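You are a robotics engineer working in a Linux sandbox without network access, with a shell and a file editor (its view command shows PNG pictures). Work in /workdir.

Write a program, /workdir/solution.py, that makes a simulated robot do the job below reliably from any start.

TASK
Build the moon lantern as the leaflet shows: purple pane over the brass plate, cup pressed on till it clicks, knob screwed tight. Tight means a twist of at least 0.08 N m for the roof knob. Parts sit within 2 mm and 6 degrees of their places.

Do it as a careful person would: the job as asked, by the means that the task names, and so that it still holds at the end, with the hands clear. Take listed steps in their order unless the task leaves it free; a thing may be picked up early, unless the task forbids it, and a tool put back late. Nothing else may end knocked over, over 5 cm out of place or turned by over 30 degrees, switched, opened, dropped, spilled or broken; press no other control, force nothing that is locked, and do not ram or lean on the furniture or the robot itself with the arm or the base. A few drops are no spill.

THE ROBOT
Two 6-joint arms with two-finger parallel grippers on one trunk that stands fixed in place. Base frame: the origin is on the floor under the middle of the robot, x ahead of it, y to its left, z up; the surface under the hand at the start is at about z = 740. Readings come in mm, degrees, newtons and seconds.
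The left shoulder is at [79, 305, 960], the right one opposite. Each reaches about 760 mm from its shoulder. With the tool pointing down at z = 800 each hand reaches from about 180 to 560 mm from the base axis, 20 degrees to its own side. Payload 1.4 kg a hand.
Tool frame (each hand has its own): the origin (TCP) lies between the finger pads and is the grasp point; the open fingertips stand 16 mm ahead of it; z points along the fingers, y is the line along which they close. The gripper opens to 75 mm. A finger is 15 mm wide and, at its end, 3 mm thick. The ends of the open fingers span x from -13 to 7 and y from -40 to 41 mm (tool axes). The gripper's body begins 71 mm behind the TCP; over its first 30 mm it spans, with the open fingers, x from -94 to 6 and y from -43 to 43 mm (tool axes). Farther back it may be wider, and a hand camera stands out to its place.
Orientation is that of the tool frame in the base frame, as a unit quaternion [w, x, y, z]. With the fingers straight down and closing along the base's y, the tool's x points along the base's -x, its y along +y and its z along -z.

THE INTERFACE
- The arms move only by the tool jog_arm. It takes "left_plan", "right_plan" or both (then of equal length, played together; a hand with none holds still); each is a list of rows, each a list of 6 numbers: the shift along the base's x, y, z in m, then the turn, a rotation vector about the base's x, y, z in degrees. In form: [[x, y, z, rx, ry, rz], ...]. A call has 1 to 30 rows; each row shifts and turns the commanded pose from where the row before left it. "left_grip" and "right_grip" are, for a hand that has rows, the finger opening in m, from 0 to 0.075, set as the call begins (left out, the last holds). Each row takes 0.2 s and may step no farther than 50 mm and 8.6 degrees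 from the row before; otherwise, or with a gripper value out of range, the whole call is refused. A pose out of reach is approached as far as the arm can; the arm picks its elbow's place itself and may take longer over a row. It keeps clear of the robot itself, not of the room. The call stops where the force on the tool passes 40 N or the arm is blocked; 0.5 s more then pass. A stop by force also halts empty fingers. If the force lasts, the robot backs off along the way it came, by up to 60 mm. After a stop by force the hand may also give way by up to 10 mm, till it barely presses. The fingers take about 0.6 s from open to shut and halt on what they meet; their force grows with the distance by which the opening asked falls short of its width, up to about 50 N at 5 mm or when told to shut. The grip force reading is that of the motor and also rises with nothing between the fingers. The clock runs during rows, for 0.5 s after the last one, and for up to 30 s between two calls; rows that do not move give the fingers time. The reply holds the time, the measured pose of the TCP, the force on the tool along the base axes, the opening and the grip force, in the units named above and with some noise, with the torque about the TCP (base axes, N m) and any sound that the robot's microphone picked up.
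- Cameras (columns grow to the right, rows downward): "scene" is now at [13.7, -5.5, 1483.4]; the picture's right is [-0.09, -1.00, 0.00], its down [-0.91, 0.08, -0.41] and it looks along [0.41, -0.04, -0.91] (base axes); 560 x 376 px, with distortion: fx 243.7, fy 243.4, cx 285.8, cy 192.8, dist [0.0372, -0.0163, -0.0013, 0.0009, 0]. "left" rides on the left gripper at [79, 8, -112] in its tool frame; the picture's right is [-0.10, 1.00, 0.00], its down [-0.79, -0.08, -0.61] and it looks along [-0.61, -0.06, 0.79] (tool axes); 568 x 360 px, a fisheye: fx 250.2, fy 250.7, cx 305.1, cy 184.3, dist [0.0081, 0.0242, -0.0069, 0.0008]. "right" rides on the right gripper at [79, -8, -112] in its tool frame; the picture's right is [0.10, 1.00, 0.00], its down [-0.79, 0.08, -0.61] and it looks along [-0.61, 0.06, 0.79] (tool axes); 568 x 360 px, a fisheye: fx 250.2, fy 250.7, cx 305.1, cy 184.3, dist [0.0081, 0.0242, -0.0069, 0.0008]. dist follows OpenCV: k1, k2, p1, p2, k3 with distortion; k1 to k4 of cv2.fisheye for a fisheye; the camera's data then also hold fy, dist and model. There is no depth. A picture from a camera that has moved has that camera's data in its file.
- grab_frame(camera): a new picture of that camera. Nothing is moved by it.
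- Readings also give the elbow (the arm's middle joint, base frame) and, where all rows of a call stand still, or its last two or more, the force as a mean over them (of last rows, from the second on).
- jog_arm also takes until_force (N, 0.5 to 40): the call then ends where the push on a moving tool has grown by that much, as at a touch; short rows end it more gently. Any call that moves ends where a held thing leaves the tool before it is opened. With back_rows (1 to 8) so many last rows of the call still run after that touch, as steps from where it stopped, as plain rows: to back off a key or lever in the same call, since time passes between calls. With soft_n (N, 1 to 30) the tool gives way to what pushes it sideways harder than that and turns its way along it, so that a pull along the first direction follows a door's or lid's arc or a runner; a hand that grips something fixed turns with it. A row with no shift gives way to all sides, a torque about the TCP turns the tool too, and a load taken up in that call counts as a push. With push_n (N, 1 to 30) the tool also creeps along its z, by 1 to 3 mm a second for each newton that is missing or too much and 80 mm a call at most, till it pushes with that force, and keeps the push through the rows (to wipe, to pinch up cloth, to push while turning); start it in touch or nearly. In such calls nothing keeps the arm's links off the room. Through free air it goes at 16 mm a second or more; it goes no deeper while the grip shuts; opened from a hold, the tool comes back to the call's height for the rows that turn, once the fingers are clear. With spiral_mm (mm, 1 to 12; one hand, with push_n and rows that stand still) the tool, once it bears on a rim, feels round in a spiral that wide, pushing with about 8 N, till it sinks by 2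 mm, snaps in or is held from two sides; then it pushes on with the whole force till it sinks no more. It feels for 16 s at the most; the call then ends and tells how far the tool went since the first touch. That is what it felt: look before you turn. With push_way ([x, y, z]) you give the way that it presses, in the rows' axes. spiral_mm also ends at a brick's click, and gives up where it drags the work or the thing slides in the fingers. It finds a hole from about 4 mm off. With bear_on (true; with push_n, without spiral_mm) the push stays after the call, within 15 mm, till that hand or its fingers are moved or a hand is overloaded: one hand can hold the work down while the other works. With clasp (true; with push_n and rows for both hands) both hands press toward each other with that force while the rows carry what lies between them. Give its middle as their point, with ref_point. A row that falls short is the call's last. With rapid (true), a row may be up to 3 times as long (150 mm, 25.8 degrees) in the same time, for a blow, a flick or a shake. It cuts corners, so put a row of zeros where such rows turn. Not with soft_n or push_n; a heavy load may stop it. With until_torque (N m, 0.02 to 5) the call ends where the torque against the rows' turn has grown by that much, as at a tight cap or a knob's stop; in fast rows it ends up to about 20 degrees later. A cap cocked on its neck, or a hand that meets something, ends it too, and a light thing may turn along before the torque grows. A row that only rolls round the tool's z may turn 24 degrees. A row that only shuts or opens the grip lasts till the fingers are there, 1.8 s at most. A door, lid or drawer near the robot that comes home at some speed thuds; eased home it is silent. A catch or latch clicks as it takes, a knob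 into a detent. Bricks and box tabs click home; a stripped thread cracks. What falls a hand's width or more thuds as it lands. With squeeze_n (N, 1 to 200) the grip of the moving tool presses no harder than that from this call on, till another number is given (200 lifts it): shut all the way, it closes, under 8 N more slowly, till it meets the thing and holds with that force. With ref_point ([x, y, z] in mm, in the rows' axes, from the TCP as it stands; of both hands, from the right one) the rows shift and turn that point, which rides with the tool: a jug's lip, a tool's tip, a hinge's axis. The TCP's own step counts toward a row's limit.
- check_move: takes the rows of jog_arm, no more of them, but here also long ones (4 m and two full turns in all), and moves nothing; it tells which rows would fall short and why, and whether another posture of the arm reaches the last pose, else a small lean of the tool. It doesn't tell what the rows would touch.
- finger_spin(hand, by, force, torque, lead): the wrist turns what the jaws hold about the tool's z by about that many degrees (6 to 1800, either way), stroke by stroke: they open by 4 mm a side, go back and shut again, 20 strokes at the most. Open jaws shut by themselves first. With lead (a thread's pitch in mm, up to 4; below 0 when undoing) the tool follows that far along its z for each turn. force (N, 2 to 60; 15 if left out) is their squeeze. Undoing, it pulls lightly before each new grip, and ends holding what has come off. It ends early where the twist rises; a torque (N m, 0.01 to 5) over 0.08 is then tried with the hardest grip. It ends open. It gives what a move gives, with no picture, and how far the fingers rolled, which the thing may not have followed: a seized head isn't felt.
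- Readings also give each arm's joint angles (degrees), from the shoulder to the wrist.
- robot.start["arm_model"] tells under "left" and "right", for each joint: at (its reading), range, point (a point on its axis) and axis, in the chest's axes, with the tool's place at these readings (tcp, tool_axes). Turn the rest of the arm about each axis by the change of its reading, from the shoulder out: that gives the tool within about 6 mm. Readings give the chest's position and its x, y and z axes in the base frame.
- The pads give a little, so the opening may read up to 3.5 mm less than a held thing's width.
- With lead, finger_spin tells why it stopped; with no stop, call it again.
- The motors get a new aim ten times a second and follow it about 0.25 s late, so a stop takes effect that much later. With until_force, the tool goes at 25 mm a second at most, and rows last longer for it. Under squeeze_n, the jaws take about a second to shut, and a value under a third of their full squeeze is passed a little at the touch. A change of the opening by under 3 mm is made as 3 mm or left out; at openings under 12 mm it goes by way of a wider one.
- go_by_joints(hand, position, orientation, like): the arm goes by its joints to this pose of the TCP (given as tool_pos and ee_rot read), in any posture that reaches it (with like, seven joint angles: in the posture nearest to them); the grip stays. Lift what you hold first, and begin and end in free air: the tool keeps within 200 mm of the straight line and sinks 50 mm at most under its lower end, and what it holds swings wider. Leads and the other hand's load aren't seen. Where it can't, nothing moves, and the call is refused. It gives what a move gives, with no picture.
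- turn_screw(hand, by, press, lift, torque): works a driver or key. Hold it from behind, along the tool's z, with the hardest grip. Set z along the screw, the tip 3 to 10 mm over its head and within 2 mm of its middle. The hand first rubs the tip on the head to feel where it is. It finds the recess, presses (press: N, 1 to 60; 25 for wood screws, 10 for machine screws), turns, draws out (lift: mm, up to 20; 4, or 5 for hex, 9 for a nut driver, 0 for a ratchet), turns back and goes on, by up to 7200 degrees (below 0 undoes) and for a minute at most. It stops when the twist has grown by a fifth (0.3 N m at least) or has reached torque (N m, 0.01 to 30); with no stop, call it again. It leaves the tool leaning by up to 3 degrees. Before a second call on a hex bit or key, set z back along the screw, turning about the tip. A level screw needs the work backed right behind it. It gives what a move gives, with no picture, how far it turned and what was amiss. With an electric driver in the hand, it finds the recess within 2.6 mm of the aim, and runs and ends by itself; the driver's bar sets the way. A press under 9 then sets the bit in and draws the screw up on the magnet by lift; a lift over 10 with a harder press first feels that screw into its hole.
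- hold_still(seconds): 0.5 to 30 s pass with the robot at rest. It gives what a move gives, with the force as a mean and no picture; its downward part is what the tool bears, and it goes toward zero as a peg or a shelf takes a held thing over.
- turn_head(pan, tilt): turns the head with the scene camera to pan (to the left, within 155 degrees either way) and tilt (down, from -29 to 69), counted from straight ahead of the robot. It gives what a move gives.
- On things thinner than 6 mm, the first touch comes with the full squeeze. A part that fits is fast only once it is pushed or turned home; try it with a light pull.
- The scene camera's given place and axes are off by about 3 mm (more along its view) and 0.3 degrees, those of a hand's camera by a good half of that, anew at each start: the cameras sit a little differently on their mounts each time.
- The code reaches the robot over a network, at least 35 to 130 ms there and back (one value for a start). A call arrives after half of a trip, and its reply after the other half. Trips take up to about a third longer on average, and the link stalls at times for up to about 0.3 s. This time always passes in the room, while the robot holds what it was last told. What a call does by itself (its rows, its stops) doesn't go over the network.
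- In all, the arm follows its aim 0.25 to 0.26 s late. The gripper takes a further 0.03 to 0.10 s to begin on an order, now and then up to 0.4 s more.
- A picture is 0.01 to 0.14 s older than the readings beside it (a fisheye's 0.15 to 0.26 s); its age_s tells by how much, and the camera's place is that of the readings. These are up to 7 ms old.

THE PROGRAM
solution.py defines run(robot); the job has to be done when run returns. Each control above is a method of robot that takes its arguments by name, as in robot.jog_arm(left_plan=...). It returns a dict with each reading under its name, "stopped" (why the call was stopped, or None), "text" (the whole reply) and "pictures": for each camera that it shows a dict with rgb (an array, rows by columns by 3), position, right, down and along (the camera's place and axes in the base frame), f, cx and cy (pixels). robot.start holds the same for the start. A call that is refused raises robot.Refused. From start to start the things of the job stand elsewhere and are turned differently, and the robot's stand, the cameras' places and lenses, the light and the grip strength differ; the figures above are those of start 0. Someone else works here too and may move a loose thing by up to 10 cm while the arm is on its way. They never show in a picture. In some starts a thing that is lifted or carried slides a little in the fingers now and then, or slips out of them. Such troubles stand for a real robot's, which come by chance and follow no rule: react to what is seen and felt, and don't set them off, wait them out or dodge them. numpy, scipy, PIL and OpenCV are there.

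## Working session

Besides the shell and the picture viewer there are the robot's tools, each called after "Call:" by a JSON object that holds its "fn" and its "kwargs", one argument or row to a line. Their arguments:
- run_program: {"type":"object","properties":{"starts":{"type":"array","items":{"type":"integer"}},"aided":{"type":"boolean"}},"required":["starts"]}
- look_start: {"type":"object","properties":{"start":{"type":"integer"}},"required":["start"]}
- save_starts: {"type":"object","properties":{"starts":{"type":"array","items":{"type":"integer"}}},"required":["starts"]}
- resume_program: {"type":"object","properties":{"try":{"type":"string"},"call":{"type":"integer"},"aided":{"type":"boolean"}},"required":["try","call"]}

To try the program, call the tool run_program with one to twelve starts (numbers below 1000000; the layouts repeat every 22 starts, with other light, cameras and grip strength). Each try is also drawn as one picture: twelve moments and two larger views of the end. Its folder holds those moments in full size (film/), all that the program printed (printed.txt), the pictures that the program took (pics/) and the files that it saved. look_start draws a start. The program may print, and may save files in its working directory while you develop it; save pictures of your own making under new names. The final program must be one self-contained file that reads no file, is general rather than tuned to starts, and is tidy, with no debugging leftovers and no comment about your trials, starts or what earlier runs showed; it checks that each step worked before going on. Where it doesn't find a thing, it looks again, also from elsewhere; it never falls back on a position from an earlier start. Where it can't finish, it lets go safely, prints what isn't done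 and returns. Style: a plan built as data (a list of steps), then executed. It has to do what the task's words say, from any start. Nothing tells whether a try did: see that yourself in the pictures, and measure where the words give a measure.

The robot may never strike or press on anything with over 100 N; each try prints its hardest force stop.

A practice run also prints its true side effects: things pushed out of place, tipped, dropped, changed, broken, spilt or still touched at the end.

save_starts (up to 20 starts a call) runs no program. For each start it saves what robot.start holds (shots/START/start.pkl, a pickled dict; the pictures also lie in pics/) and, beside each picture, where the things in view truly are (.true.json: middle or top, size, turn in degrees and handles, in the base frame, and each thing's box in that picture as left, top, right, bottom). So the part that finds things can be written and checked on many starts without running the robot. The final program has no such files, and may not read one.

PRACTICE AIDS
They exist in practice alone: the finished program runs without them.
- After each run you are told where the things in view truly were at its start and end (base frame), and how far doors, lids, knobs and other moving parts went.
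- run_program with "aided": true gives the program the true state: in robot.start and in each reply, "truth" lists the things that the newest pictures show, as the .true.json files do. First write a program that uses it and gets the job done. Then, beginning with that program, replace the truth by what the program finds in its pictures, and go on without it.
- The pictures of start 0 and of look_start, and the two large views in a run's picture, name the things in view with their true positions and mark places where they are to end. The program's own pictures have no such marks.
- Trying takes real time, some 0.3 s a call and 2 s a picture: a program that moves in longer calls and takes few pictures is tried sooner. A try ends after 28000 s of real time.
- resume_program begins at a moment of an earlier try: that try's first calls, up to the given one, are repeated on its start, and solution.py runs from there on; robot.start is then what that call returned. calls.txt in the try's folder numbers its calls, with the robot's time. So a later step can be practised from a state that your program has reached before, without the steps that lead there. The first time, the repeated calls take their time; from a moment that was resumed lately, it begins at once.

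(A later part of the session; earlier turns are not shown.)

```bash
cd /workdir && cat src/i_skills.py
```

```text
# ---------------------------------------------------------------- handling things

PARKED = {hand: shift(130, side * 560, 1000) @ turn(z=side * 70) @ turn(y=170) for hand, side in zip(HANDS, (1, -1))}
SWAYS = np.radians([[a, b, c] for a in (-1.5, 0, 1.5) for b in (-2.5, -1.2, 0, 1.2, 2.5) for c in (-2, -1, 0, 1, 2)])
HOVER = 5.0


class Hands:
    """Moves, picks and puts, with a look before and after each."""

    def __init__(self, robot):
        self.robot, self.arms = robot, {hand: Arm(robot, hand) for hand in HANDS}
        self.belief = Belief(self.arms)
        self.eyes = Eyes(robot, self.belief)
        for arm in self.arms.values():
            arm.belief = self.belief

    def held(self, hand):
        return next((self.belief.root(name) for name, holder in self.belief.holder.items() if holder == hand), None)

    def posture(self, hand, tool):
        posture, room = self.belief.solve(hand, tool)
        if room < 0:
            raise Trouble(f"the {hand} hand cannot reach {tool[:3, 3].round()}")
        return posture

    def park(self, hand):
        if norm(self.belief.tool(hand)[:3, 3] - PARKED[hand][:3, 3]) > 60:
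            self.travel(hand, PARKED[hand], alone=False)

    def travel(self, hand, tool, grip=None, alone=True, want=22.0):
        """Goes round whatever is in the way, after the other arm has made room."""
        belief, name = self.belief, self.held(hand)
        if alone:
            self.park(HANDS[hand == "left"])
        load = apply(inv(belief.tool(hand)) @ belief.pose(name), skin_of(belief, name)) if name else None
        room = Room(belief, hand, max(self.arms[hand].width, grip or 0), load, belief.family(name) if name else ())
        way, miss = room.path(belief.posture(hand), self.posture(hand, tool), want)
        note("travel", hand, tool[:3, 3].round(), len(way), round(miss, 1))  #D
        if miss > want / 2:
            raise Trouble(f"the {hand} hand has no free way to {tool[:3, 3].round()}")
        self.arms[hand].follow(way, pace=0.7 if name else 0.9, grip=grip)
        if name:
            self.carried(name)

    def carried(self, name):
        """A thing may slide in the fingers on its way, or out of them."""
        if not self.holds(name, self.belief.holder[name]):
            raise Trouble(f"the {name} has slipped out")
        self.belief.loosen(name, spread(1, 0, 1, 0.3, 2, 0.3))

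    def line(self, hand, tool, step=35.0):
        """Postures along the straight way to a tool pose."""
        now = self.belief.tool(hand)
        way, turning = tool[:3, 3] - now[:3, 3], rotvec(tool[:3, :3] @ now[:3, :3].T)
        shares = np.linspace(0, 1, 2 + int(np.hypot(norm(way), 120 * norm(turning)) / step))[1:]
        return [self.posture(hand, pose(rot(k * turning) @ now[:3, :3], now[:3, 3] + k * way)) for k in shares]

    def glide(self, hand, tool, pace=0.25, free=True):
        self.arms[hand].follow(self.line(hand, tool), free, pace=pace)

    def come_in(self, hand, goal, point, way, run=14.0):
        """Comes to a posture along a way, after a run-up that lets every joint arrive sliding, from a known side."""
        chain = self.arms[hand].chain
        tool, outward = self.belief.links(hand, goal)[2], unit((point - chain.origin) * [1, 1, 0])
        turns = SWAYS @ np.array([outward, np.cross(UP, outward), UP])
        steps = np.linalg.solve(chain.jacobian(goal), np.c_[run * way + np.cross(turns, tool[:3, 3] - point), turns].T).T
        strokes = np.where([0, 1, 0, 0, 0, 0], steps, np.abs(steps)) / STROKE
        step = steps[(strokes.clip(-1, 1).sum(1) - 8 * norm(turns, axis=1) - 3 * np.abs(steps).max(1)).argmax()]
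        self.arms[hand].follow([goal - step * min(1, 0.12 / np.abs(step).max()), goal], pace=0.14)

    def look(self, hand, *names):
        """A close look. The named things have to be where they are thought to be."""
        sight = self.eyes.look(hand, 420)
        for name in sight.doubts(0.42):
            if name in names:
                raise Trouble(f"the {name} is not where it was")
        return sight

    def reach(self, name, hand, grasp):
        """Brings the open fingers round a thing."""
        belief, grip = self.belief, GRIPS[kind(name)]

        def at(back):
            return belief.pose(name) @ grasp @ shift(z=-back)

        def off(back):
            return (inv(at(back)) @ belief.tool(hand))[:3, 3]

        back = backing(belief, name, grasp)
        self.travel(hand, at(back + 10), grip=grip.width + 2 * grip.gap)
        self.look(hand, name)
        note("pick", name, off(back + 10))  #D
        if norm(off(back)[:2]) > 4:
            self.glide(hand, at(back - 4))
            self.look(hand, name)
        self.glide(hand, at(12))
        self.look(hand, name)
        for _ in range(4):
            self.come_in(hand, self.posture(hand, at(0)), at(0)[:3, 3], at(0)[:3, 2], 12)
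            note("  at", off(0))  #D
            if norm(off(0)) < 2.2:
                break
        self.look(hand, name)

    def holds(self, name, hand):
        """Whether the fingers stand as far apart as the thing is wide."""
        return -3 < self.arms[hand].width + 1 - GRIPS[kind(name)].width < (11 if name == "knob" else 3)

    def close_on(self, name, hand):
        self.arms[hand].grip(0, squeeze_n=200)
        note("  width", self.arms[hand].width)  #D
        if not self.holds(name, hand):
            raise Trouble(f"the fingers missed the {name}")

    def open_from(self, name, hand):
        arm = self.arms[hand]
        arm.press(0, self.belief.tool(hand)[:3, 3], 2)
        arm.grip(max(arm.width + 1, GRIPS[kind(name)].width) + 12)

    def draw_back(self, name, hand):
        tool = self.belief.tool(hand)
        self.glide(hand, tool @ shift(z=-backing(self.belief, name, inv(self.belief.pose(name)) @ tool)))

    def pick(self, name, hand, grasp):
        belief = self.belief
        self.reach(name, hand, grasp)
        self.close_on(name, hand)
        belief.take(name, hand, grasp)
        self.glide(hand, shift(z=GRIPS[kind(name)].lift) @ belief.tool(hand))
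        self.carried(name)
        self.look(hand, name)

    def slide(self, rack, place):
        """Draws a rack over the table by a part that stands in it."""
        belief = self.belief
        _, hand, grasp, name = best_handle(belief, rack, place)
        if not hand:
            raise Trouble(f"the {rack} cannot be moved")
        self.reach(name, hand, grasp)
        self.close_on(name, hand)
        before = inv(belief.tool(hand)) @ belief.pose(rack)
        self.arms[hand].drag(self.line(hand, shift(z=-2) @ place @ inv(before), 8))
        self.open_from(name, hand)
        after = belief.tool(hand) @ before @ belief.seat[name][0]
        belief.put(rack, shift(*after[:2, 3], TABLE) @ turn(z=yaw_of(after)) @ shift(z=belief.seat[name][0][2, 3])
                   @ inv(belief.seat[name][0]), spread(4, 4, 0, 0, 0, 3))
        self.look(hand)
        self.draw_back(name, hand)
        self.look(hand, rack)
        note("  slid", untwist(inv(place) @ belief.pose(rack)) * [1, 1, 1, 57, 57, 57])  #D

    def tool_for(self, name, place):
        """The tool pose that brings a held thing into a place."""
        return place @ inv(self.belief.pose(name)) @ self.belief.tool(self.belief.holder[name])

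    def crossing(self, hand, place, fit, mouth):
        """How far off the tips of a held thing would meet the mouth's level if only the shoulder moved; their heights."""
        points, axes, _ = self.belief.links(hand, self.belief.posture(hand))
        way = np.cross(axes[1], mouth[:3, 3] - points[1]) @ mouth[:3, :3]
        tips = apply(inv(mouth) @ place, fit.tips)
        return (tips - tips[:, 2:] * way / way[2])[:, :2] - fit.targets, tips[:, 2]

    def poised(self, hand, fit, mouth):
        """The pose just over a mouth from which the shoulder alone brings each tip into its place."""
        place = mouth @ turn(y=fit.tilt)
        place = shift(z=HOVER - self.crossing(hand, place, fit, mouth)[1].min()) @ place
        off = self.crossing(hand, place, fit, mouth)[0]
        if fit.tilt:
            place = mouth @ turn(z=-np.degrees(np.diff(off[:, 1])[0] / np.diff(fit.targets[:, 0])[0])) @ inv(mouth) @ place
        return mouth @ shift(*-self.crossing(hand, place, fit, mouth)[0].mean(0)) @ inv(mouth) @ place

    def line_up(self, name, fit, mouth, tries=12):
        """Brings a held thing over the mouth of its place, again and again until it is seen to be true to it."""
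        belief, hand = self.belief, self.belief.holder[name]

        def true(attempt):
            off, heights = self.crossing(hand, belief.pose(name), fit, mouth())
            note("    line", off, heights)  #D
            return norm(off / fit.within, axis=1).max() < 1 + attempt / tries and heights.min() > 0.5

        for attempt in range(tries):
            place = self.poised(hand, fit, mouth())
            self.come_in(hand, self.posture(hand, self.tool_for(name, place)), mouth()[:3, 3], -UP)
            if true(attempt) or attempt == 0:
                self.look(hand)
                if true(attempt):
                    return

    def dip(self, name, fit, mouth):
        """Lowers a lined-up thing, tip after tip. Tells whether all went in."""
        belief, hand = self.belief, self.belief.holder[name]
        arm, reach = self.arms[hand], norm((mouth[:3, 3] - self.arms[hand].chain.origin)[:2])
        for tip in ([np.min, np.max] if fit.tilt else [np.max]):
            heights = [tip(self.crossing(hand, belief.pose(name), fit, mouth)[1])]
            while heights[-1] > -3:
                if len(heights) > 5 or len(heights) > 2 and heights[-2] - heights[-1] < 0.5:
                    return False
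                arm.sink((max(heights[-1], 0) + 3) / reach)
                heights.append(tip(self.crossing(hand, belief.pose(name), fit, mouth)[1]))
                note("     dip", *self.crossing(hand, belief.pose(name), fit, mouth))  #D
        return True

    def push_home(self, name, fit, place):
        """Takes a thing that has entered its place all the way down. Tells whether it got there."""
        belief, hand = self.belief, self.belief.holder[name]
        arm = self.arms[hand]

        def height():
            return (inv(place) @ belief.pose(name))[2, 3]

        for level in np.linspace(fit.entry - 12, 3, 3) if fit.entry > 20 else ():
            self.glide(hand, self.tool_for(name, shift(z=level) @ place), free=False, pace=0.15)
            note("   down", untwist(inv(place) @ belief.pose(name)) * [1, 1, 1, 57, 57, 57], truths(arm.reply, place))  #D
        for force in fit.forces:
            clicked = "snap" in arm.press(force, place[:3, 3])["text"]
            note("   press", force, untwist(inv(place) @ belief.pose(name)) * [1, 1, 1, 57, 57, 57], truths(arm.reply, place))  #D
            if clicked or name != "cup" and height() < 0.7:
                return True
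        return name != "cup" and height() < 2.5

    def jolted(self, name, parent):
        """After a touch the arm, the held thing and the work may all have given way a little."""
        self.belief.arm_touched(self.belief.holder[name])
        self.belief.loosen(name, spread(0.3, 0, 0.3, 0.2, 0.5, 0.2))
        self.belief.loosen(self.belief.root(parent), spread(0.8, 0.8, 0, 0, 0, 0.5))

    def insert(self, name, parent, offset):
        """Carries a held thing to its place in another one and sets it in."""
        belief, hand = self.belief, self.belief.holder[name]
        arm, aside = self.arms[hand], np.zeros(2)

        def place():
            return belief.pose(parent) @ offset

        def mouth():
            return place() @ shift(*aside, fit.entry + fit.tips[0, 2])

        def hover():
            return self.tool_for(name, shift(z=14) @ self.poised(hand, fit, mouth()))

        fit = FITS[kind(name)].towards(apply(inv(place()), arm.chain.origin))
        self.travel(hand, hover())
        self.look(hand, name, belief.root(parent))
        for attempt in range(12):
            self.line_up(name, fit, mouth)
            if self.dip(name, fit, mouth()) and self.push_home(name, fit, place()):
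                break
            note("   BLOCKED")  #D
            self.glide(hand, hover(), free=False)
            self.jolted(name, parent)
            aside = fit.within * 0.5 * np.sqrt(attempt) * [np.sin(2.4 * attempt), np.cos(2.4 * attempt)]
        else:
            raise Trouble(f"the {name} does not go in")
        self.let_go(name, parent, offset)
        note("   after", truths(arm.reply, place()))  #D

    def put_down(self, name, place):
        """Carries a held thing to a place on the table."""
        belief, hand = self.belief, self.belief.holder[name]
        arm, middle = self.arms[hand], apply(place, shape_of(name).middle)

        def height():
            return apply(belief.pose(name), SKINS[name])[:, 2].min() - TABLE

        self.travel(hand, self.tool_for(name, shift(z=18) @ place))
        self.look(hand, name)
        self.come_in(hand, self.posture(hand, self.tool_for(name, shift(z=4) @ place)), middle, -UP)
        for _ in range(4):
            before = height()
            arm.sink((max(before, 0) + 3) / norm((middle - arm.chain.origin)[:2]))
            note("   sink", before, height())  #D
            if height() < 2.5 and before - height() < 1:
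                break
        middle_now = apply(belief.pose(name), shape_of(name).middle)
        self.let_go(name, offset=shift(*(middle_now - middle)[:2]) @ place)

    def let_go(self, name, parent=None, offset=None):
        belief, hand = self.belief, self.belief.holder[name]
        self.open_from(name, hand)
        if parent:
            belief.join(name, parent, offset, PLAY[kind(name)])
            belief.loosen(belief.root(name), spread(1.5, 1.5, 0, 0, 0, 1))
        else:
            belief.set_down(name, offset)
        self.draw_back(name, hand)
        self.look(hand, name)

    def stroke(self, name, hand, arc):
        """Takes a new grip on the knob and turns it through a run of grasps. Tells whether it resisted."""
        belief, arm = self.belief, self.arms[hand]
        yaw = yaw_of(belief.pose("roof"))
        self.close_on(name, hand)
        try:
            reply = arm.follow(belief.solve(hand, shift(z=-1) @ arc[1:])[0], False, pace=0.6 if len(arc) > 6 else 0.2, until_torque=0.12)
        except Trouble:
            reply = arm.reply
        self.open_from(name, hand)
        belief.loosen("base", spread(1.5, 1.5, 0, 0, 0, 8))
        self.look(hand, name)
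        twisted, followed = reply[hand + "_ft_torque"][2], wrap(yaw - yaw_of(belief.pose("roof")))
        note("  stroke", len(arc), twisted, followed, reply["stopped"], truths(reply, belief.pose(name), 20))  #D
        return bool(reply["stopped"]) or twisted > 0.17 or followed > 2.5
```

```bash
cd /workdir && cat src/j_build.py; cat devhead.py x8.py mk.py
```

```text
# ---------------------------------------------------------------- the job

HEAD_VIEWS = ((0, 62), (25, 52), (-25, 52))
FIRST_VIEWS = [(hand, shift(x, side * y, z) @ turn(z=side * yaw) @ turn(y=lean)) for hand, side in zip(HANDS, (1, -1))
               for x, y, z, yaw, lean in ((330, 380, 970, 15, 175), (360, 110, 960, -25, 168))]
SEARCH_POINTS = np.array([[x, y, TABLE + 70] for x in (290, 520) for y in (0, 220, -220, 440, -440)])
ANYWHERE = np.ones(GRID[0].shape, bool)


def around(point, radius):
    return np.hypot(GRID[0] - point[0], GRID[1] - point[1]) < radius


class Builder(Hands):
    """The steps of the job. Each one can be begun again after a trouble."""

    def __init__(self, robot):
        super().__init__(robot)
        self.homes, self.turned = {}, 0.0

    # ---- finding

    def outlooks(self, points):
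        """Names one camera after another, each brought to where it has a new view of the table."""
        for hand in HANDS:
            self.stand_by(hand)
        for pan, tilt in HEAD_VIEWS:
            self.robot.turn_head(pan=pan, tilt=tilt)
            yield "scene"
        for point in points:
            for hand, tool in islice(viewpoints(self.belief, point, self.belief.holder), 1):
                self.travel(hand, tool, want=40)
                yield hand

    def stand_by(self, hand):
        if self.held(hand):
            tool = self.belief.tool(hand)
            self.travel(hand, shift(*([340, 260 * self.arms[hand].chain.side, 950] - tool[:3, 3])) @ tool)
        else:
            self.park(hand)

    def locate(self, name):
        """Finds a thing anew, wherever it is on the table."""
        last = [self.belief.middle(name) + 70 * UP] if name in self.belief.local else []
        for camera in self.outlooks([*last, *SEARCH_POINTS]):
            if self.eyes.discover(self.eyes.look(camera, skip=self.belief.family(name)), name, ANYWHERE):
                note("LOCATED", name, camera, self.belief.middle(name))  #D
                return
        raise Trouble(f"the {name} is nowhere to be seen")

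    def inspect(self, name):
        """Finds from close by how a thing lies."""
        belief = self.belief
        for hand, tool in islice(viewpoints(belief, belief.middle(name), belief.family(name)), 3):
            self.travel(hand, tool)
            if self.eyes.discover(self.eyes.look(hand, 420, belief.family(name)), name, around(belief.middle(name), 60)):
                note("inspected", name, belief.pose(name)[:3, 2], [t for t in truths(self.arms[hand].reply, belief.pose(name), 30).split()])  #D
                return
        raise Trouble(f"the {name} is not where it was")

    def survey(self, _):
        """Finds all things from the head, and then learns the arms' errors from how the hands' cameras see them."""
        belief, eyes = self.belief, self.eyes

        def discover_all(sight):
            for name in RESTS:
                if name not in belief.local:
                    eyes.discover(sight, name, ANYWHERE)

        for camera in self.outlooks([]):
            sight = eyes.look(camera)
            if eyes.table is None:
                eyes.map_table(sight)
            discover_all(sight)
            if all(name in belief.local for name in RESTS):
                break
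        for hand, tool in FIRST_VIEWS:
            self.travel(hand, tool, want=40)
            discover_all(eyes.look(hand))
        for name in RESTS:
            if name not in belief.local and name != "leaflet":
                self.locate(name)

    # ---- making things reachable

    def relay(self, name, site, keep_out, beat=np.inf):
        """Puts a loose part down where it is easier to take to the lantern, unless that costs more than beat."""
        belief = self.belief
        places, crowding = resting_places(belief, name, self.eyes.table, keep_out)
        home = [seat_costs(belief, name, hand, places_of(name, site)).min(0) for hand in HANDS]
        transfer = best_transfer(belief, name, places, onward_costs(belief, name, places, crowding, home))
        note("RELAY", name, transfer.cost, transfer.hand, transfer.hand and places[transfer.goal][:3, 3], "beat", beat)  #D
        if transfer.cost + 1 >= beat:
            return False
        self.pick(name, transfer.hand, transfer.grasp)
        self.put_down(name, places[transfer.goal])
        return True

    def clear(self, name, place, site):
        """Sets aside the loose parts that are in the way of a thing's new place, or of the lantern that will stand there."""
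        belief, body = self.belief, (place, LANTERN if name == "base" else shape_of(name))
        for other in SEATS:
            if other not in belief.parent:
                gap = least_under(distance_map([body]), belief.pose(other)[None], other)[0]
                shut_in = gap < 90 and name == "base" and other != "candle" and min(
                    pick_costs(belief, other, hand, skip=belief.family(name), extra=[body]).min() for hand in HANDS) > LOOSE
                if gap < 15 or shut_in:
                    if other == "knob":
                        self.inspect(other)
                    if not self.relay(other, site, [body, (site, LANTERN)]) and gap < 8:
                        raise Trouble(f"the {other} cannot be set aside")

    def nudge(self, name):
        """Slides a rack a little, if that brings a thing within reach."""
        belief = self.belief
        racks = [belief.parent[name]] if name in belief.parent else [rack for rack in FIXTURES if belief.children(rack)]
        options = [(*best_nudge(belief, name, rack, self.homes.get(rack, belief.pose(rack)), self.eyes.table), rack) for rack in racks]
        for place, gain, rack in sorted(options, key=lambda option: -option[1])[:1]:
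            note("NUDGE", rack, gain, untwist(inv(belief.pose(rack)) @ place) * [1, 1, 1, 57, 57, 57])  #D
            if gain > 1:
                self.clear(rack, place, belief.pose("base"))
                self.homes.setdefault(rack, belief.pose(rack))
                self.slide(rack, place)
                return True
        return False

    def site(self, name):
        """Carries the base, by its cup, to where both arms can work on it."""
        belief = self.belief
        sites, costs = lantern_sites(belief, self.eyes.table, [part for part in SEATS if "base" != belief.root(part)])
        k = costs.argmin()
        note("SITE", costs[0], costs[k], sites[k][:3, 3], yaw_of(sites[k]))  #D
        self.clear(name, sites[k], sites[k])
        if k:
            near = np.flatnonzero((norm(sites[:, :2, 3] - sites[k][:2, 3], axis=1) < 1) & (costs < costs[k] + 1))
            transfer = best_transfer(belief, name, sites[near], costs[near])
            if not transfer.hand:
                raise Trouble("the base cannot be carried")
            self.pick(name, transfer.hand, transfer.grasp)
            self.put_down(name, sites[near[transfer.goal]])

    # ---- building

    def seats_for(self, name):
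        """A part's free places. A post is given the socket that leaves good ones for the others."""
        belief, offsets = self.belief, SEATS[name][1]
        if name not in POSTS or name in belief.holder:
            return offsets[free_seats(belief, name)]
        posts = [name] + [post for post in POSTS if post != name and belief.root(post) != "base"]
        return offsets[linear_sum_assignment(fitting_costs(belief, posts, belief.pose("base")[None])[:, 0])[1][:1]]

    def fetch(self, name):
        """Takes a part up in a grasp that suits one of its places, and gives that place."""
        belief = self.belief
        for _ in range(5):
            if name == "knob":
                self.inspect(name)
            offsets, base = self.seats_for(name), belief.pose("base")
            transfer = best_transfer(belief, name, belief.pose(SEATS[name][0]) @ offsets)
            note("PLAN", name, transfer.cost, transfer.hand, transfer.hand and 180 - tilt_of(transfer.grasp))  #D
            if name in belief.parent:
                mates = belief.children(belief.parent[name])
                dear = transfer.cost > 10 or building_costs(belief, mates, base[None])[0] > 9 + 1.5 * len(mates)
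                if dear and self.nudge(name):
                    continue
            elif transfer.cost > LOOSE and (self.relay(name, base, [(base, LANTERN)], transfer.cost)
                                            or not transfer.hand and self.nudge(name)):
                continue
            if transfer.hand:
                self.pick(name, transfer.hand, transfer.grasp)
                return offsets[transfer.goal]
            break
        raise Trouble(f"the {name} is out of reach")

    def mount(self, name):
        belief, parent = self.belief, SEATS[name][0]
        if belief.parent.get(name) != parent:
            self.insert(name, parent, self.held_seat(name) if name in belief.holder else self.fetch(name))

    def raise_post(self, _):
        """Of the posts that are left, sets the one whose socket the others would hem in most."""
        belief = self.belief
        left, sockets = [post for post in POSTS if belief.root(post) != "base"], places_of(POSTS[0], belief.pose("base"))

        def urgency(post):
            if post in belief.holder:
                return np.inf
            goals = belief.pose("base") @ self.seats_for(post)
            others = [(socket, SHAPES["post"]) for socket in sockets if norm(socket - goals[0]) > 10]
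            return min(best_transfer(belief, post, goals, extra=others).cost, 100) - min(best_transfer(belief, post, goals).cost, 50)

        if left:
            self.mount(max(left, key=urgency))

    def held_seat(self, name):
        belief, hand, offsets = self.belief, self.belief.holder[name], self.seats_for(name)
        tools = belief.pose(SEATS[name][0]) @ offsets @ inv(belief.pose(name)) @ belief.tool(hand)
        return offsets[strain(belief, hand, tools, raised(tools, FITS[kind(name)].entry + 20)).argmin()]

    def tighten(self, name):
        """Turns the knob down in long strokes, then in short ones until it has resisted twice."""
        belief = self.belief
        cost, hand, arc, _ = best_arc(belief, shift(*belief.pose(name)[:3, 3]))
        if not hand:
            raise Trouble("the knob is out of reach")
        note("ARC", cost, hand, len(arc))  #D
        self.reach(name, hand, inv(belief.pose(name)) @ shift(*belief.pose(name)[:3, 3]) @ arc[0])
        at, firm = 0, 0
        while firm < 2:
            left = 360 * THREAD / PITCH - self.turned
            if left < -720:
                raise Trouble("the knob does not get tight")
            count = int(np.clip(left / 10 - 3, 3, len(arc) - 1))
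            first = min(at, len(arc) - 1 - count)
            tools = shift(*belief.pose(name)[:3, 3]) @ arc
            if first < at:
                self.arms[hand].follow(belief.solve(hand, tools[first:at][::-1])[0], pace=0.9)
            if norm((belief.tool(hand) - tools[first])[:3, 3]) > 3.5:
                self.come_in(hand, self.posture(hand, tools[first]), tools[first][:3, 3], -UP, 10)
            resisted = self.stroke(name, hand, tools[first:first + count + 1])
            at = int(norm((tools - belief.tool(hand))[:, :3, :3], axis=(1, 2)).argmin())
            self.turned += 10 * (at - first)
            firm += resisted and left < 360
            belief.join(name, "roof", shift(z=CHIMNEY + max(THREAD - PITCH * self.turned / 360, 0)), PLAY[name])
        self.draw_back(name, hand)

    def finish(self, _):
        for hand in HANDS:
            self.park(hand)

    # ---- after a trouble

    def recover(self):
        """Gets the hands clear, and finds again whatever is not seen where it was."""
        belief = self.belief
        for hand, arm in self.arms.items():
            name, tool = self.held(hand), belief.tool(hand)
            if name and not self.holds(name, hand):
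                belief.forget(name)
            if self.held(hand):
                self.glide(hand, shift(z=25) @ tool, free=False)
            elif norm(tool[:3, 3] - PARKED[hand][:3, 3]) > 60:
                arm.grip(min(arm.width + 16, 75) if arm.reply[hand + "_gripper_force"] > 3 else arm.width)
                self.glide(hand, tool @ shift(z=-45), free=False)
        camera = next(self.outlooks([]))
        roots = [name for name in RESTS if name != "leaflet" and name not in belief.parent and name not in belief.holder]
        for name in roots:
            if name in belief.local:
                belief.loosen(name, spread(2, 2, 0, 0, 0, 1))
        matches = self.eyes.look(camera).matches
        note("RECOVER", {n: round(matches.get(n, -1), 2) for n in roots})  #D
        for name in roots:
            if name not in belief.local or matches.get(name, 1) < 0.6:
                self.locate(name)


PLAN = [
    (Builder.survey, "parts"),
    (Builder.mount, "cup"),
    (Builder.site, "base"),
    (Builder.mount, "candle"),
    *[(Builder.raise_post, "post")] * 4,
    *[(Builder.mount, pane) for pane in ("purple", "orange", "yellow", "teal")],
    (Builder.mount, "crown"),
    (Builder.mount, "roof"),
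    (Builder.mount, "knob"),
    (Builder.tighten, "knob"),
    (Builder.finish, "lantern"),
]
ATTEMPTS = 4


def carry_out(builder, plan):
    """Works through the plan. Gives the steps that are left undone."""
    for index, (step, name) in enumerate(plan):
        for attempt in range(ATTEMPTS):
            try:
                if attempt:
                    builder.recover()
                step(builder, name)
                mark(f"{step.__name__} {name}")  #D
                break
            except (Trouble, builder.robot.Refused) as trouble:
                note("TROUBLE", trouble, truths(builder.arms["left"].reply, np.eye(4), 0))  #D
                print(f"{step.__name__} {name}: {trouble}")
        else:
            return plan[index:]
    return []


def run(robot):
    builder = Builder(robot)
    undone = carry_out(builder, PLAN)
    print("Not done: " + ", ".join(f"{step.__name__} {name}" for step, name in undone) if undone else "The lantern is built.")


# ---- dev
import pickle, time
LOG = []; SHORT = []
def note(*a):
    with open("notes.txt", "a") as f: print("[%d]" % CALLS[0], *[str(np.round(x, 1).tolist()).replace(" ", "") if isinstance(x, np.ndarray) else round(x, 2) if isinstance(x, float) else x for x in a], file=f)
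CALLS = [0]
class Rec:
    def __init__(s, r): s.r = r; s.start = r.start; s.Refused = r.Refused
    def __getattr__(s, n):
        def call(**kw):
            r = getattr(s.r, n)(**kw); CALLS[0] += 1
            LOG.append((CALLS[0], n, kw, {k: v for k, v in r.items() if k != "pictures"}))
            odd = [l for l in r["text"].split("\n") if not l.startswith(("left_", "right_", "chest", "head pan", "time_s", "left joints", "right joints", "stops so far"))]
            if odd and n != "grab_frame": note("   >>", n, odd)
            return r
        return call
def state(h):
    b = h.belief
    return dict(b={k: v for k, v in b.__dict__.items() if k != "arms"}, e={k: v for k, v in h.eyes.__dict__.items() if k not in ("robot", "belief")},
                a={n: {k: (v.__dict__ if k == "chain" else v) for k, v in a.__dict__.items() if k not in ("robot", "belief", "reply")} for n, a in h.arms.items()},
                h={k: v for k, v in h.__dict__.items() if k not in ("robot", "arms", "belief", "eyes")}, calls=CALLS[0])
def revive(cls, robot, st):
    h = cls.__new__(cls); h.robot = robot; h.arms = {}; h.__dict__.update(st["h"])
    h.belief = Belief.__new__(Belief); h.belief.__dict__.update(st["b"], arms=h.arms)
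    h.eyes = Eyes.__new__(Eyes); h.eyes.__dict__.update(st["e"], robot=robot, belief=h.belief)
    for n, d in st["a"].items():
        a = h.arms[n] = Arm.__new__(Arm); a.__dict__.update(d, robot=robot, belief=h.belief); a.chain = Chain.__new__(Chain); a.chain.__dict__.update(d["chain"])
    CALLS[0] = st["calls"]
    return h
CUR = [None]
def mark(tag):
    os.makedirs("st", exist_ok=True); pickle.dump(state(CUR[0]), open("st/m%03d.pkl" % CALLS[0], "wb")); note("==== MARK", tag, "cpu %d" % time.process_time())
_sight = Eyes.sight
def _s(self, camera, reply=None):
    if reply: return _sight(self, camera, reply)
    st = pickle.dumps(state(CUR[0])) if CUR[0] else None
    s = _sight(self, camera); p = s.picture
    if st:
        os.makedirs("st", exist_ok=True)
        pickle.dump((st, camera, dict(rgb=p.rgb, f=p.focal[0], fy=p.focal[1], cx=p.centre[0], cy=p.centre[1], dist=p.lens, model="fisheye" if p.fisheye else "", right=p.told[:3, 0], down=p.told[:3, 1], along=p.told[:3, 2], position=p.told[:3, 3])), open("st/p%03d.pkl" % CALLS[0], "wb"))
    return s
Eyes.sight = _s
_look = Eyes.look
def _l(self, *a, **k):
    s = _look(self, *a, **k); low = " ".join("%s %.2f(%.1f)" % (n, v, s.seen[n].share) for n, v in s.matches.items() if v < 0.45 and s.seen[n].share > .25)
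    if low: note("     low:", low)
    return s
Eyes.look = _l
def truths(reply,place,r=75):
    return ' '.join('%s(%s/%d/%d)'%(t['name'].split()[-1][:4],','.join('%d'%v for v in t['centre']),t['yaw'],t['tilt']) for t in reply.get('truth',[]) if norm(np.array(t['centre'][:2])-place[:2,3])<r and t['name'] not in('battery candle','candle cup') and (t['tilt'] or t['name']!='grooved post'))
exec(open('/workdir/xlib.py').read())
def main(robot):
    h=CUR[0]=Builder(robot); undone=carry_out(h,PLAN); print('undone',len(undone))
import glob,sys,re
src=''.join(open(f).read() for f in sorted(glob.glob('/workdir/src/*.py')))
if sys.argv[1]=='final': out=re.sub(r'.*#D\n','',src)
else: out=src+open('/workdir/devhead.py').read()+open(sys.argv[1]).read()
compile(out,'solution.py','exec'); open('/workdir/solution.py','w').write(out); print(len(out.split('\n')),'lines')
```

```bash
cd /workdir && cat xlib.py dev.py ed.py rs.sh; echo ------; cat t18.py; echo ------; cat jr.py; echo; ls runs | tail -20; nproc
```

```text
import traceback
def run(robot):
    try: main(Rec(robot))
    except Exception: note(traceback.format_exc()); print(traceback.format_exc()[-600:])
    finally: pickle.dump(LOG,open('log.pkl','wb')); pickle.dump(SHORT,open('short.pkl','wb'))
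def survey(h):
    for hand in HANDS: h.park(hand)
    h.robot.turn_head(pan=0,tilt=62); s=h.eyes.sight('scene'); h.eyes.map_table(s)
    for n in RESTS: h.eyes.discover(s,n)
    for hand,side in zip(HANDS,(1,-1)):
        for tool in (shift(330,side*380,970)@turn(z=side*15)@turn(y=175),shift(360,side*110,960)@turn(z=-side*25)@turn(y=168)):
            h.travel(hand,tool,want=40); h.eyes.look(hand)
    mark('survey')
def fetch(h,name,parent,offsets,hands=HANDS):
    b=h.belief; g=GRIPS[kind(name)]; offsets=np.array(offsets)
    cost,hand,grasp,k=best_transfer(b,name,b.pose(parent)@offsets,g.entry,hands=hands); note('plan',name,cost,hand,k,'lean',180-tilt_of(grasp),grasp[:3,3])
    h.pick(name,hand,grasp); h.lift(name,g.lift); off=offsets[k]
    h.travel(hand,h.tool_for(name,shift(z=g.entry+22)@b.pose(parent)@off)); h.look(hand); note('  hover',h.miss(name,b.pose(parent)@off))
    return hand,off
def down(h,name,parent,off,heights,**kw):
    b=h.belief; hand=b.holder[name]; a=h.arms[hand]
    for z in heights:
        h.glide(hand,h.tool_for(name,shift(z=z)@b.pose(parent)@off),free=False,**kw); pre=h.miss(name,b.pose(parent)@off)
        b.loosen(name,spread(.5,0,.5,.3,.7,.3)); b.loosen(b.root(parent),spread(1,1,0,0,0,.5)); h.look(hand)
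        note('  down',z,pre,h.miss(name,b.pose(parent)@off),'lag',np.degrees(a.aim-a.q),'F',np.array(a.reply[hand+'_contact_force']))
SPIN=[turn(z=a) for a in ROUND]
def stat(h,name,P,tag):
    b=h.belief; hand=b.holder[name]; a=h.arms[hand]; note('  '+tag,h.miss(name,P),'lag',np.degrees(a.aim-a.q),'F',np.array(a.reply[hand+'_contact_force']))
def relook(h,name,parent):
    b=h.belief; b.arm_touched(b.holder[name]); b.loosen(name,spread(.3,0,.3,.3,.5,.3)); b.loosen(b.root(parent),spread(1,1,0,0,0,.5)); h.look(b.holder[name])
def put_in(h,name,parent,off,within,forces,tries=4,bias=np.eye(4)):
    b=h.belief; hand=b.holder[name]; a=h.arms[hand]; g=GRIPS[kind(name)]; P=lambda:b.pose(parent)@off; M=lambda:shift(z=g.entry)@P()
    for t in range(tries):
        h.line_up(name,lambda:M()@bias,within); c=h.crossing(name,M())[0]; d=h.dip(name,M(),6); stat(h,name,M(),'DIP %s -> %.1f'%(c.round(1).tolist(),d))
        if d>3: break
        relook(h,name,parent); stat(h,name,M(),'seen')
    else: raise Trouble('no entry')
    z=g.entry-6
    while z>4:
        z=max(z-25,0); h.glide(hand,h.tool_for(name,shift(z=z)@P()),free=False,pace=.12); stat(h,name,P(),'down %d'%z)
    for f in forces:
        r=a.press(f,P()[:3,3]); stat(h,name,P(),'press %d'%f)
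        if 'snap' in r['text']: break
    relook(h,name,parent); stat(h,name,P(),'seen')
    h.let_go(name,parent,off); note('  after',untwist(inv(P())@b.pose(name))*[1,1,1,57,57,57]); mark(name+' done')
def truth(h,*words):
    t=h.robot.grab_frame(camera='scene').get('truth',[]); note('TRUTH',[(x['name'],x['centre'],x['yaw'],x['tilt']) for x in t if any(w in x['name'] for w in words)])

def resume(robot,run,call):
    import glob
    d=glob.glob(f'/workdir/runs/{run}*')[0]; f=d+'/st/m%03d.pkl'%call
    st=pickle.load(open(f,'rb')) if os.path.exists(f) else pickle.loads(pickle.load(open(d+'/st/p%03d.pkl'%(call+1),'rb'))[0])
    h=CUR[0]=revive(globals().get('Builder',Hands),robot,st); CALLS[0]=call
    for a in h.arms.values(): a.reply=robot.start; a.__dict__.pop('lag',0); a.__dict__.setdefault('friction',np.ones(6))
    b=h.belief
    if 'seat' not in b.__dict__: b.seat={n:(inv(b.pose(p))@b.pose(n),PLAY[kind(n)]) for n,p in b.parent.items()}
    return h,h.belief
def tr(reply,*names):
    return ' '.join('%s/%d/%d'%(','.join('%d'%v for v in t['centre']),t['yaw'],t['tilt']) for t in reply.get('truth',[]) if any(n in t['name'] for n in names) and t['centre'][1]>-200)
def do(h,name,parent,offsets,hands=HANDS):
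    b=h.belief; g=GRIPS[kind(name)]; offsets=np.array(offsets)
    cost,hand,grasp,k=best_transfer(b,name,b.pose(parent)@offsets); note('PLAN',name,cost,hand,k)
    note('lean',180-tilt_of(grasp),grasp[:3,3])
    h.pick(name,hand,grasp); h.lift(name,g.lift); mark('lifted'); h.insert(name,parent,offsets[k]); mark(name+' done'); return k
import glob,pickle,sys,time,io,contextlib,json
for f in sorted(glob.glob('/workdir/src/*.py')): exec(compile(open(f).read(),f,'exec'))
_l0,_s0=Eyes.look,Eyes.sight
exec(open('/workdir/devhead.py').read()); Eyes.look,Eyes.sight=_l0,_s0
def note(*a): print(*[np.round(x,1).tolist() if isinstance(x,np.ndarray) else round(x,2) if isinstance(x,float) else x for x in a])
np.set_printoptions(precision=2,suppress=True,linewidth=220)
def save(n,im): cv2.imwrite('/workdir/v/'+n+'.png',np.ascontiguousarray(im[...,::-1]))
def rundir(r): return glob.glob(f'/workdir/runs/{r}*')[0]
def true_poses(truth):
    out={}; posts=[]; panes=[]
    for t in truth:
        n=t['name']; x,y,z=t['centre']; Y=turn(z=t['yaw'])
        if n=='roof knob': out['knob']=shift(x,y,z)@Y@turn(y=t['tilt'])@shift(z=-17.5)
        elif n=='grooved post': posts.append(shift(x,y,z-49)@Y)
        elif n=='lantern pane': panes.append(shift(x,y,z)@Y@turn(x=1)@shift(z=-49))
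        elif n.split()[0] in('lantern','battery','candle','pane','post'): out[{'lantern base':'base','battery candle':'candle','lantern crown':'crown','lantern roof':'roof','candle cup':'cup','pane holder':'pane rack','post holder':'post rack'}[n]]=shift(x,y,t['foot_top_z'][0])@Y
    if len(posts)==4: out.update({f'post {i+1}':p for i,p in enumerate(posts)})
    if len(panes)==4: out.update(zip(('purple','orange','teal','yellow'),panes))
    return out
def q2R(q): return Rotation.from_quat([q[1],q[2],q[3],q[0]]).as_matrix()
def overlay(sight,names=None,s=2,matches={}):
    p=sight.picture; b=sight.belief; im=cv2.resize((255*(p.rgb/255.)**.75).astype(np.uint8),None,fx=s,fy=s,interpolation=cv2.INTER_CUBIC); back=inv(b.camera(p.camera)[0])
    for n,o in sight.outlines(names or list(b.local)).items():
        u=(p.project(apply(back@b.pose(n),o.points))+.5)*s-.5
        for q,r in zip(u,o.rim): cv2.circle(im,tuple(np.round(q*16).astype(int)),10,(255,0,255) if r else (0,255,255),-1,cv2.LINE_AA,4)
        if n in matches: cv2.putText(im,'%.2f'%matches[n],tuple(u[u[:,1].argmin()].astype(int)),0,.5,(255,255,0) if matches[n]>.6 else (255,0,0),1,cv2.LINE_AA)
    return im
class Still:
    def __init__(s,cam,data): s.r={'pictures':{cam:data}}
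    def grab_frame(s,camera): return s.r
def snap(r,call,cls=None):
    st,cam,data=pickle.load(open(rundir(r)+'/st/p%03d.pkl'%int(call),'rb')); return revive(cls or globals().get('Builder',Hands),Still(cam,data),pickle.loads(st)),cam
def marked(r,call): return revive(globals().get('Builder',Hands),None,pickle.load(open(rundir(r)+'/st/m%03d.pkl'%int(call),'rb')))
def upgrade(b):
    # old snapshot -> present state layout
    n=Belief(b.arms)
    if n.block==b.block: return
    old=np.concatenate([np.arange(len(b.x))[s] for k,s in b.block.items() if k in n.block]); new=np.concatenate([np.arange(len(n.x))[n.block[k]] for k in b.block if k in n.block])
    n.x[new]=b.x[old]; n.cov[np.ix_(new,new)]=b.cov[np.ix_(old,old)]; b.x,b.cov,b.block,b.sizes=n.x,n.cov,n.block,n.sizes
_rv=revive
def revive(*a):
    h=_rv(*a); upgrade(h.belief); return h
def edit(p,*pairs):
    s=open(p).read()
    for a,b in zip(pairs[::2],pairs[1::2]):
        assert s.count(a)==1,(p,s.count(a),a)
        s=s.replace(a,b)
    open(p,'w').write(s)
def between(p,a,b,new):
    s=open(p).read(); i=s.index(a); j=s.index(b,i+1) if b else len(s); open(p,'w').write(s[:i]+new+s[j:])
#!/bin/bash
# rs.sh run : short report
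for d in runs/$1*; do echo "== $d"; grep -v "    line\|     dip" $d/notes.txt | grep "TROUBLE\|SITE\|NUDGE\|RELAY\|LOCATED\|SHIFTED\|BLOCKED\|>>\|Error\|slid\|Traceback" | sed -e 's/np.float64//g' | cut -c1-${2:-130} | head -${3:-14}; grep MARK $d/notes.txt | tail -1; done
------
# offline dry run of the planning side: skills are replaced by belief updates
from lay import *
import dev
class Dry(Builder):
    def pick(s,name,hand,grasp): s.belief.parent.pop(name,None); s.last=(hand,grasp)
    def put_down(s,name,place): s.belief.put(name,place,spread(1,1,0,0,0,1))
    def insert(s,name,parent,off): s.belief.join(name,parent,off,PLAY[kind(name)])
    def slide(s,rack,place):
        r=best_handle(s.belief,rack,place); dev.note('slide',r.cost,r.hand,r.goal); s.belief.put(rack,place,spread(1,1,0,0,0,1))
    def inspect(s,name): pass
    def recover(s): raise SystemExit
dev.mark=lambda t:0
dev.truths=lambda *a:''
for k in map(int,sys.argv[1:]) if sys.argv[1:] else range(22):
    h,b=layout(k,Dry); h.robot.Refused=Trouble; out=[]; t=time.time()
    def note(*a):
        a=[np.round(x).astype(int).tolist() if isinstance(x,np.ndarray) else round(float(x),1) if isinstance(x,float) else x for x in a]
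        out.append('%s:%s%s'%(a[1][:2],a[2],(a[3] or '-')[0]) if a[0]=='PLAN' else '<'+' '.join(map(str,a)).replace(', ',',')+'>')
    dev.note=note
    try: carry_out(h,PLAN[1:-2])
    except SystemExit: out.append('FAILED')
    print(k,'%.0fs'%(time.time()-t),' '.join(out),flush=True)
------
# jr.py runs 'patch a=>b;;c=>d' : replays journals with the present (patched) source, reports errors of held parts over their seats
import glob,sys,pickle,multiprocessing as mp
src=''.join(open(f).read() for f in sorted(glob.glob('/workdir/src/*.py')))
for p in (sys.argv[2].split(';;') if len(sys.argv)>2 and sys.argv[2] else []):
    a,b=p.split('=>'); assert a in src,a; src=src.replace(a,b.replace('\\n','\n'))
t=open('/workdir/dev.py').read(); exec(t.replace("for f in sorted(glob.glob('/workdir/src/*.py')): exec(compile(open(f).read(),f,'exec'))","exec(src)"))
t=open('/workdir/t34.py').read(); exec(t[t.index('TN='):t.index("if __name__")])
def play(d):
    global note
    ev=[]; HL=[]
    def note(*a):
        if 'held' in a[0]: HL.append((d[-2:],c,*a[1:]))
        else: ev.append(a[1]+(' %s/%d'%(d[-2:],c) if a[1] in b.holder else ''))
    L=pickle.load(open(d+'/log.pkl','rb')); J=pickle.load(open(d+'/journal.pkl','rb')); R={}; low=[]
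    h=revive(Builder,None,pickle.load(open(sorted(glob.glob(d+'/st/m*.pkl'))[0],'rb'))); b=h.belief; s=None
    for n,a,k,arms,c in J:
        for x,v in arms.items(): h.arms[x].q,h.arms[x].aim,h.arms[x].width=v
        if n=='look':
            if b.parent.get('knob'): break
            h.eyes.robot=Still(a[0],pickle.load(open(d+'/st/p%03d.pkl'%c,'rb'))[2]); s=h.eyes.look(*a,**k); low+=[n for n in s.matches if n not in b.parent and (s.agreement(n) or 1)<.55]
            e=err(b,a[0],L[c-1][3]['truth'])
            if e and len(R.setdefault((d[-2:],e[0]),[]))<4: R[d[-2:],e[0]].append(e)
        elif n=='discover': h.eyes.discover(s,*a[1:])
        elif n=='loosen' and abs(a[1][4]-.0349)<1e-3: b.loosen(a[0],a[1]*.15)
        else: getattr(b,n)(*a,**k)
    pickle.dump(HL,open(d+'/held.pkl','wb'))
    return R,ev,low
ds=[d for r in sys.argv[1].split(',') for d in sorted(glob.glob('/workdir/runs/%s*'%r)) if os.path.exists(d+'/journal.pkl')]
ds.sort(key=lambda d:-os.path.getsize(d+'/journal.pkl'))
with mp.Pool(2) as P: out=P.map(play,ds,1)
R={k:v for r,_,_ in out for k,v in r.items()}; R=dict(sorted(R.items()))
from collections import Counter
if len(sys.argv)>3: report(R)
else:
    for k in TN:
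        E=np.array([np.mean([x[1] for x in v],0) for (r,n),v in R.items() if kind(n)==k]); print(k,' '.join('%.1f±%.1f'%(m,s) for m,s in zip(E.mean(0),E.std(0))),end=' | ')
print('shifted',dict(Counter(e for _,ev,_ in out for e in ev)),'low',dict(Counter(e for _,_,l in out for e in l)))

028_start1
028_start2
028_start3
028_start4
029_start3
029_start5
029_start6
029_start7
030_start1
030_start2
030_start3
030_start4
030_start5
030_start6
031_start33
031_start36
031_start37
031_start38
031_start41
031_start42
2
```

```bash
cd /workdir && cat lay.py | head -60; cat show.py | head -50; cat lg.py; ls runs/031_start37 | head -20
```

```text
from dev import *
class R0:
    def __init__(s,st): s.start=st
    def grab_frame(s,camera): return s.start
def layout(k,cls=None):
    st=pickle.load(open(f'shots/{k}/start.pkl','rb')); h=(cls or globals().get('Builder',Hands))(R0(st)); b=h.belief
    S=h.eyes.sight('scene'); h.eyes.map_table(S)
    th={}
    for f in sorted(glob.glob(f'shots/{k}/pics/*.true.json')):
        for t in json.load(open(f))['things']: th[t['name']]=t
    TP=true_poses([t for t in th.values() if t['name'] not in('grooved post','lantern pane')])
    for n,p in TP.items(): b.put(n,p,spread(1,1,0,0,0,1))
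    h.eyes.discover(S,"leaflet",ANYWHERE)
    for a in h.arms.values(): a.q=a.aim=b.solve(a.hand,PARKED[a.hand])[0]
    h.S=S
    return h,b
def plan_view(h,extra=(),heat=None):
    b=h.belief; im=np.dstack([(h.eyes.table>0)*v for v in (60,110,60)]).astype(np.uint8)
    if heat is not None: im[...,2]=heat
    im=cv2.resize(im,None,fx=2,fy=2,interpolation=cv2.INTER_NEAREST)
    for place,shape,c in [(b.pose(n),shape_of(n),(255,255,255) if n!='base' else (255,160,0)) for n in b.local]+[(p,s,(255,0,0)) for p,s in extra]:
        cells=(apply(place,np.vstack(shape.corners))[:,:2]-[GRID[0][0,0],GRID[1][0,0]])/2
        cv2.polylines(im,[cv2.convexHull(np.rint(cells).astype(np.int32))],True,c,1)
    return np.ascontiguousarray(im[60:680,30:360].transpose(1,0,2)[::-1,::-1])
if __name__=='__main__':
    for k in range(22):
        h,b=layout(k); o=[]
        for n in POSTS+PANES+('cup','candle','crown','roof','knob','base'):
            if n=='base': b.join('cup','base',shift(z=DECK),PLAY['cup'])
            c=[pick_costs(b,n,hd) for hd in HANDS] if n in b.local else [np.array([-1.])]*2
            o.append(n[:2]+':'+'/'.join('%d'%np.isfinite(x).sum() for x in c))
        print(k,'edge',GRID[0][175,(h.eyes.table[175]>0).argmax()],'leaflet' in b.local,' '.join(o))
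# show.py run scale call[:x0,y0,x1,y1] ...   (refits from the saved state; call prefixed with r = raw)
from dev import *
sc=float(sys.argv[2]); ims=[]
for a in sys.argv[3:]:
    run=sys.argv[1]
    if '/' in a: run,a=a.split('/')
    c,_,box=a.partition(':'); h,cam=snap(run,c.lstrip('r'))
    if c[0]=='r': im=cv2.resize((255*(h.eyes.sight(cam).picture.rgb/255.)**.75).astype(np.uint8),None,fx=sc,fy=sc,interpolation=cv2.INTER_CUBIC)
    else: S=h.eyes.look(cam,420 if cam!='scene' else 1e4); im=overlay(S,s=sc,matches=S.matches)
    x0,y0,x1,y1=(int(float(v)*sc) for v in (box.split(',') if box else (0,0,560,360))); im=np.ascontiguousarray(im[y0:y1,x0:x1]); cv2.putText(im,a.split(':')[0],(3,15),0,.6,(0,255,0),2); ims.append(im)
H,W=max(i.shape[0] for i in ims),max(i.shape[1] for i in ims); ims=[np.pad(i,((0,H-i.shape[0]),(0,W-i.shape[1]),(0,0))) for i in ims]
n=max(1,min(len(ims),1600//W))
while len(ims)%n: ims.append(ims[0]*0)
save('a',np.vstack([np.hstack(ims[i:i+n]) for i in range(0,len(ims),n)]))
# lg.py run from to hand words.. : readings and truth
from dev import *
L=pickle.load(open(rundir(sys.argv[1])+'/log.pkl','rb')); hd={'l':'left','r':'right'}[sys.argv[4]]
for c,n,kw,r in L[int(sys.argv[2])-1:int(sys.argv[3])]:
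    T=[t for t in r.get('truth',[]) if any(w in t['name'] for w in sys.argv[5:])]
    if 'time_s' in r: p=np.array(r[hd+'_tool_pos']); T=sorted(T,key=lambda t:norm(np.array(t['centre'])-p))[:3]
    else: continue
    print(c,n[:4],len(kw.get(hd+'_plan',[])),'t',r['time_s'],p,'w',r[hd+'_width'],'F',np.round(r[hd+'_contact_force']),r['stopped'] or '',' '.join('%s(%s/%d/%d)'%(t['name'].split()[-1][:4],','.join('%d'%v for v in t['centre']),t['yaw'],t['tilt']) for t in T))
calls.txt
film
film.png
held.pkl
journal.pkl
log.pkl
notes.txt
pics
printed.txt
short.pkl
solution.py
st
```

```bash
cd /workdir && for s in 37 41 42; do echo == $s; grep "stroke\|ARC" runs/031_start$s/notes.txt | sed 's/np.float64//g' | cut -c1-200 | (head -3; echo ...; tail -6); done; cat t35.py | head -20
```

```text
== 37
[398] ARC 1.36 right 22
[414]   stroke 22 0.05 0.34 None base(325,-133,754/-6/0) crow(326,-134,868/-6/0) roof(326,-134,899/173/0) knob(326,-134,945/-80/0)
[423]   stroke 22 0.01 0.25 None base(325,-133,754/-6/0) crow(326,-133,868/-7/0) roof(326,-133,899/173/0) knob(326,-133,945/73/0)
...
== 41
[427] ARC 2.5 right 12
[441]   stroke 12 0.05 0.76 None base(330,-69,754/-90/0) crow(329,-69,868/0/0) roof(329,-69,899/179/0) knob(329,-68,946/12/0)
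[448]   stroke 12 0.04 0.04 None base(330,-69,754/-90/0) crow(330,-68,868/0/0) roof(330,-68,899/179/0) knob(330,-68,945/-96/0)
...
== 42
[452] ARC 1.36 right 22
[467]   stroke 22 0.05 0.23 None base(300,-55,754/-124/0) crow(301,-55,868/-35/0) roof(301,-55,899/145/0) knob(301,-55,945/-109/0)
[476]   stroke 22 0.01 0.14 None base(300,-55,754/-124/0) crow(300,-55,868/-35/0) roof(300,-54,899/145/0) knob(301,-54,945/42/0)
...
from dev import *
for run,a in (x.split(':') for x in sys.argv[1:]):
    L=pickle.load(open(rundir(run)+'/log.pkl','rb')); prev=None
    for c,n,kw,r in L[int(a):]:
        if n!='jog_arm': continue
        hd='left' if 'left_plan' in kw else 'right'; T={t['name'].split()[-1]:t for t in r.get('truth',[])}
        j=r[hd+'_joint angles'][6]
        if r[hd+'_gripper_force']>8 or prev: print(c,'T' if 'until_torque' in kw else ' ','rows',len(kw[hd+'_plan']),'cmd %.1f'%sum(x[5] for x in kw[hd+'_plan']),'j6',j,'Tz',r[hd+'_ft_torque'][2],'Fz',r[hd+'_contact_force'][2],'w',r[hd+'_width'],[(T[k]['yaw'],T[k]['centre'][2]) for k in('knob','roof') if k in T],(r['stopped'] or '')[:18])
        prev=r[hd+'_gripper_force']>20 and 0
```

```bash
cd /workdir && for s in 33 36 37 38 41 42; do echo == $s $(grep "PLAN\|BLOCKED" runs/031_start$s/notes.txt | sed 's/np.float64//g' | awk '/PLAN/{n=$3; if(n=="post"){printf " post:%s%s/%d", $5,substr($6,1,1),$7} else printf " %s:%s%s/%d", n,$4,substr($5,1,1),$6} /BLOCKED/{printf "*"}'); done
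```

```text
== 33 cup:2.38l/20 candle:1.07l/10 post:1.85l/10 post:1.84l/10 post:1.84l/10 post:1.84l/10
== 36 cup:1.97l/10** candle:3.26l/40****** post:1.8l/10 post:1.31l/10 post:1.37l/10 post:1.48l/10 purple:1.7r/10 orange:1.63r/10 yellow:1.46r/10 yellow:1.46r/10 yellow:1.46r/10 yellow:1.46r/10
== 37 cup:2.07r/20 candle:1.48l/20 post:1.63l/20 post:1.88l/20 post:1.48l/10** post:3.09r/30 purple:1.4r/10 orange:1.5r/10 yellow:1.41r/10 teal:1.6r/10 crown:2.59l/20 roof:2.1r/10 knob:3.0l/75
== 38 cup:2.36r/20* candle:1.33l/20 post:2.05l/20 post:infN/0 post:5.79r/50************ post:infN/0 post:infN/0 post:infN/0 post:infN/0 post:infN/0
== 41 cup:2.12l/10 candle:1.16l/10 post:1.97l/20 post:1.3l/10 post:1.4l/10 post:1.53l/10 purple:1.5r/10 orange:1.44r/10 yellow:1.61r/10 teal:1.79r/10 crown:2.3l/10 roof:2.38r/20 knob:2.88l/60
== 42 cup:2.12r/20 candle:1.1l/10 post:1.73l/10* post:1.31l/10 post:1.43l/10 post:2.15l/0** purple:1.41r/10 orange:1.77r/10 yellow:1.94r/10 teal:1.5r/10 crown:2.36l/10 roof:1.93r/10 knob:6.97r/53 knob:5.1l/90
```

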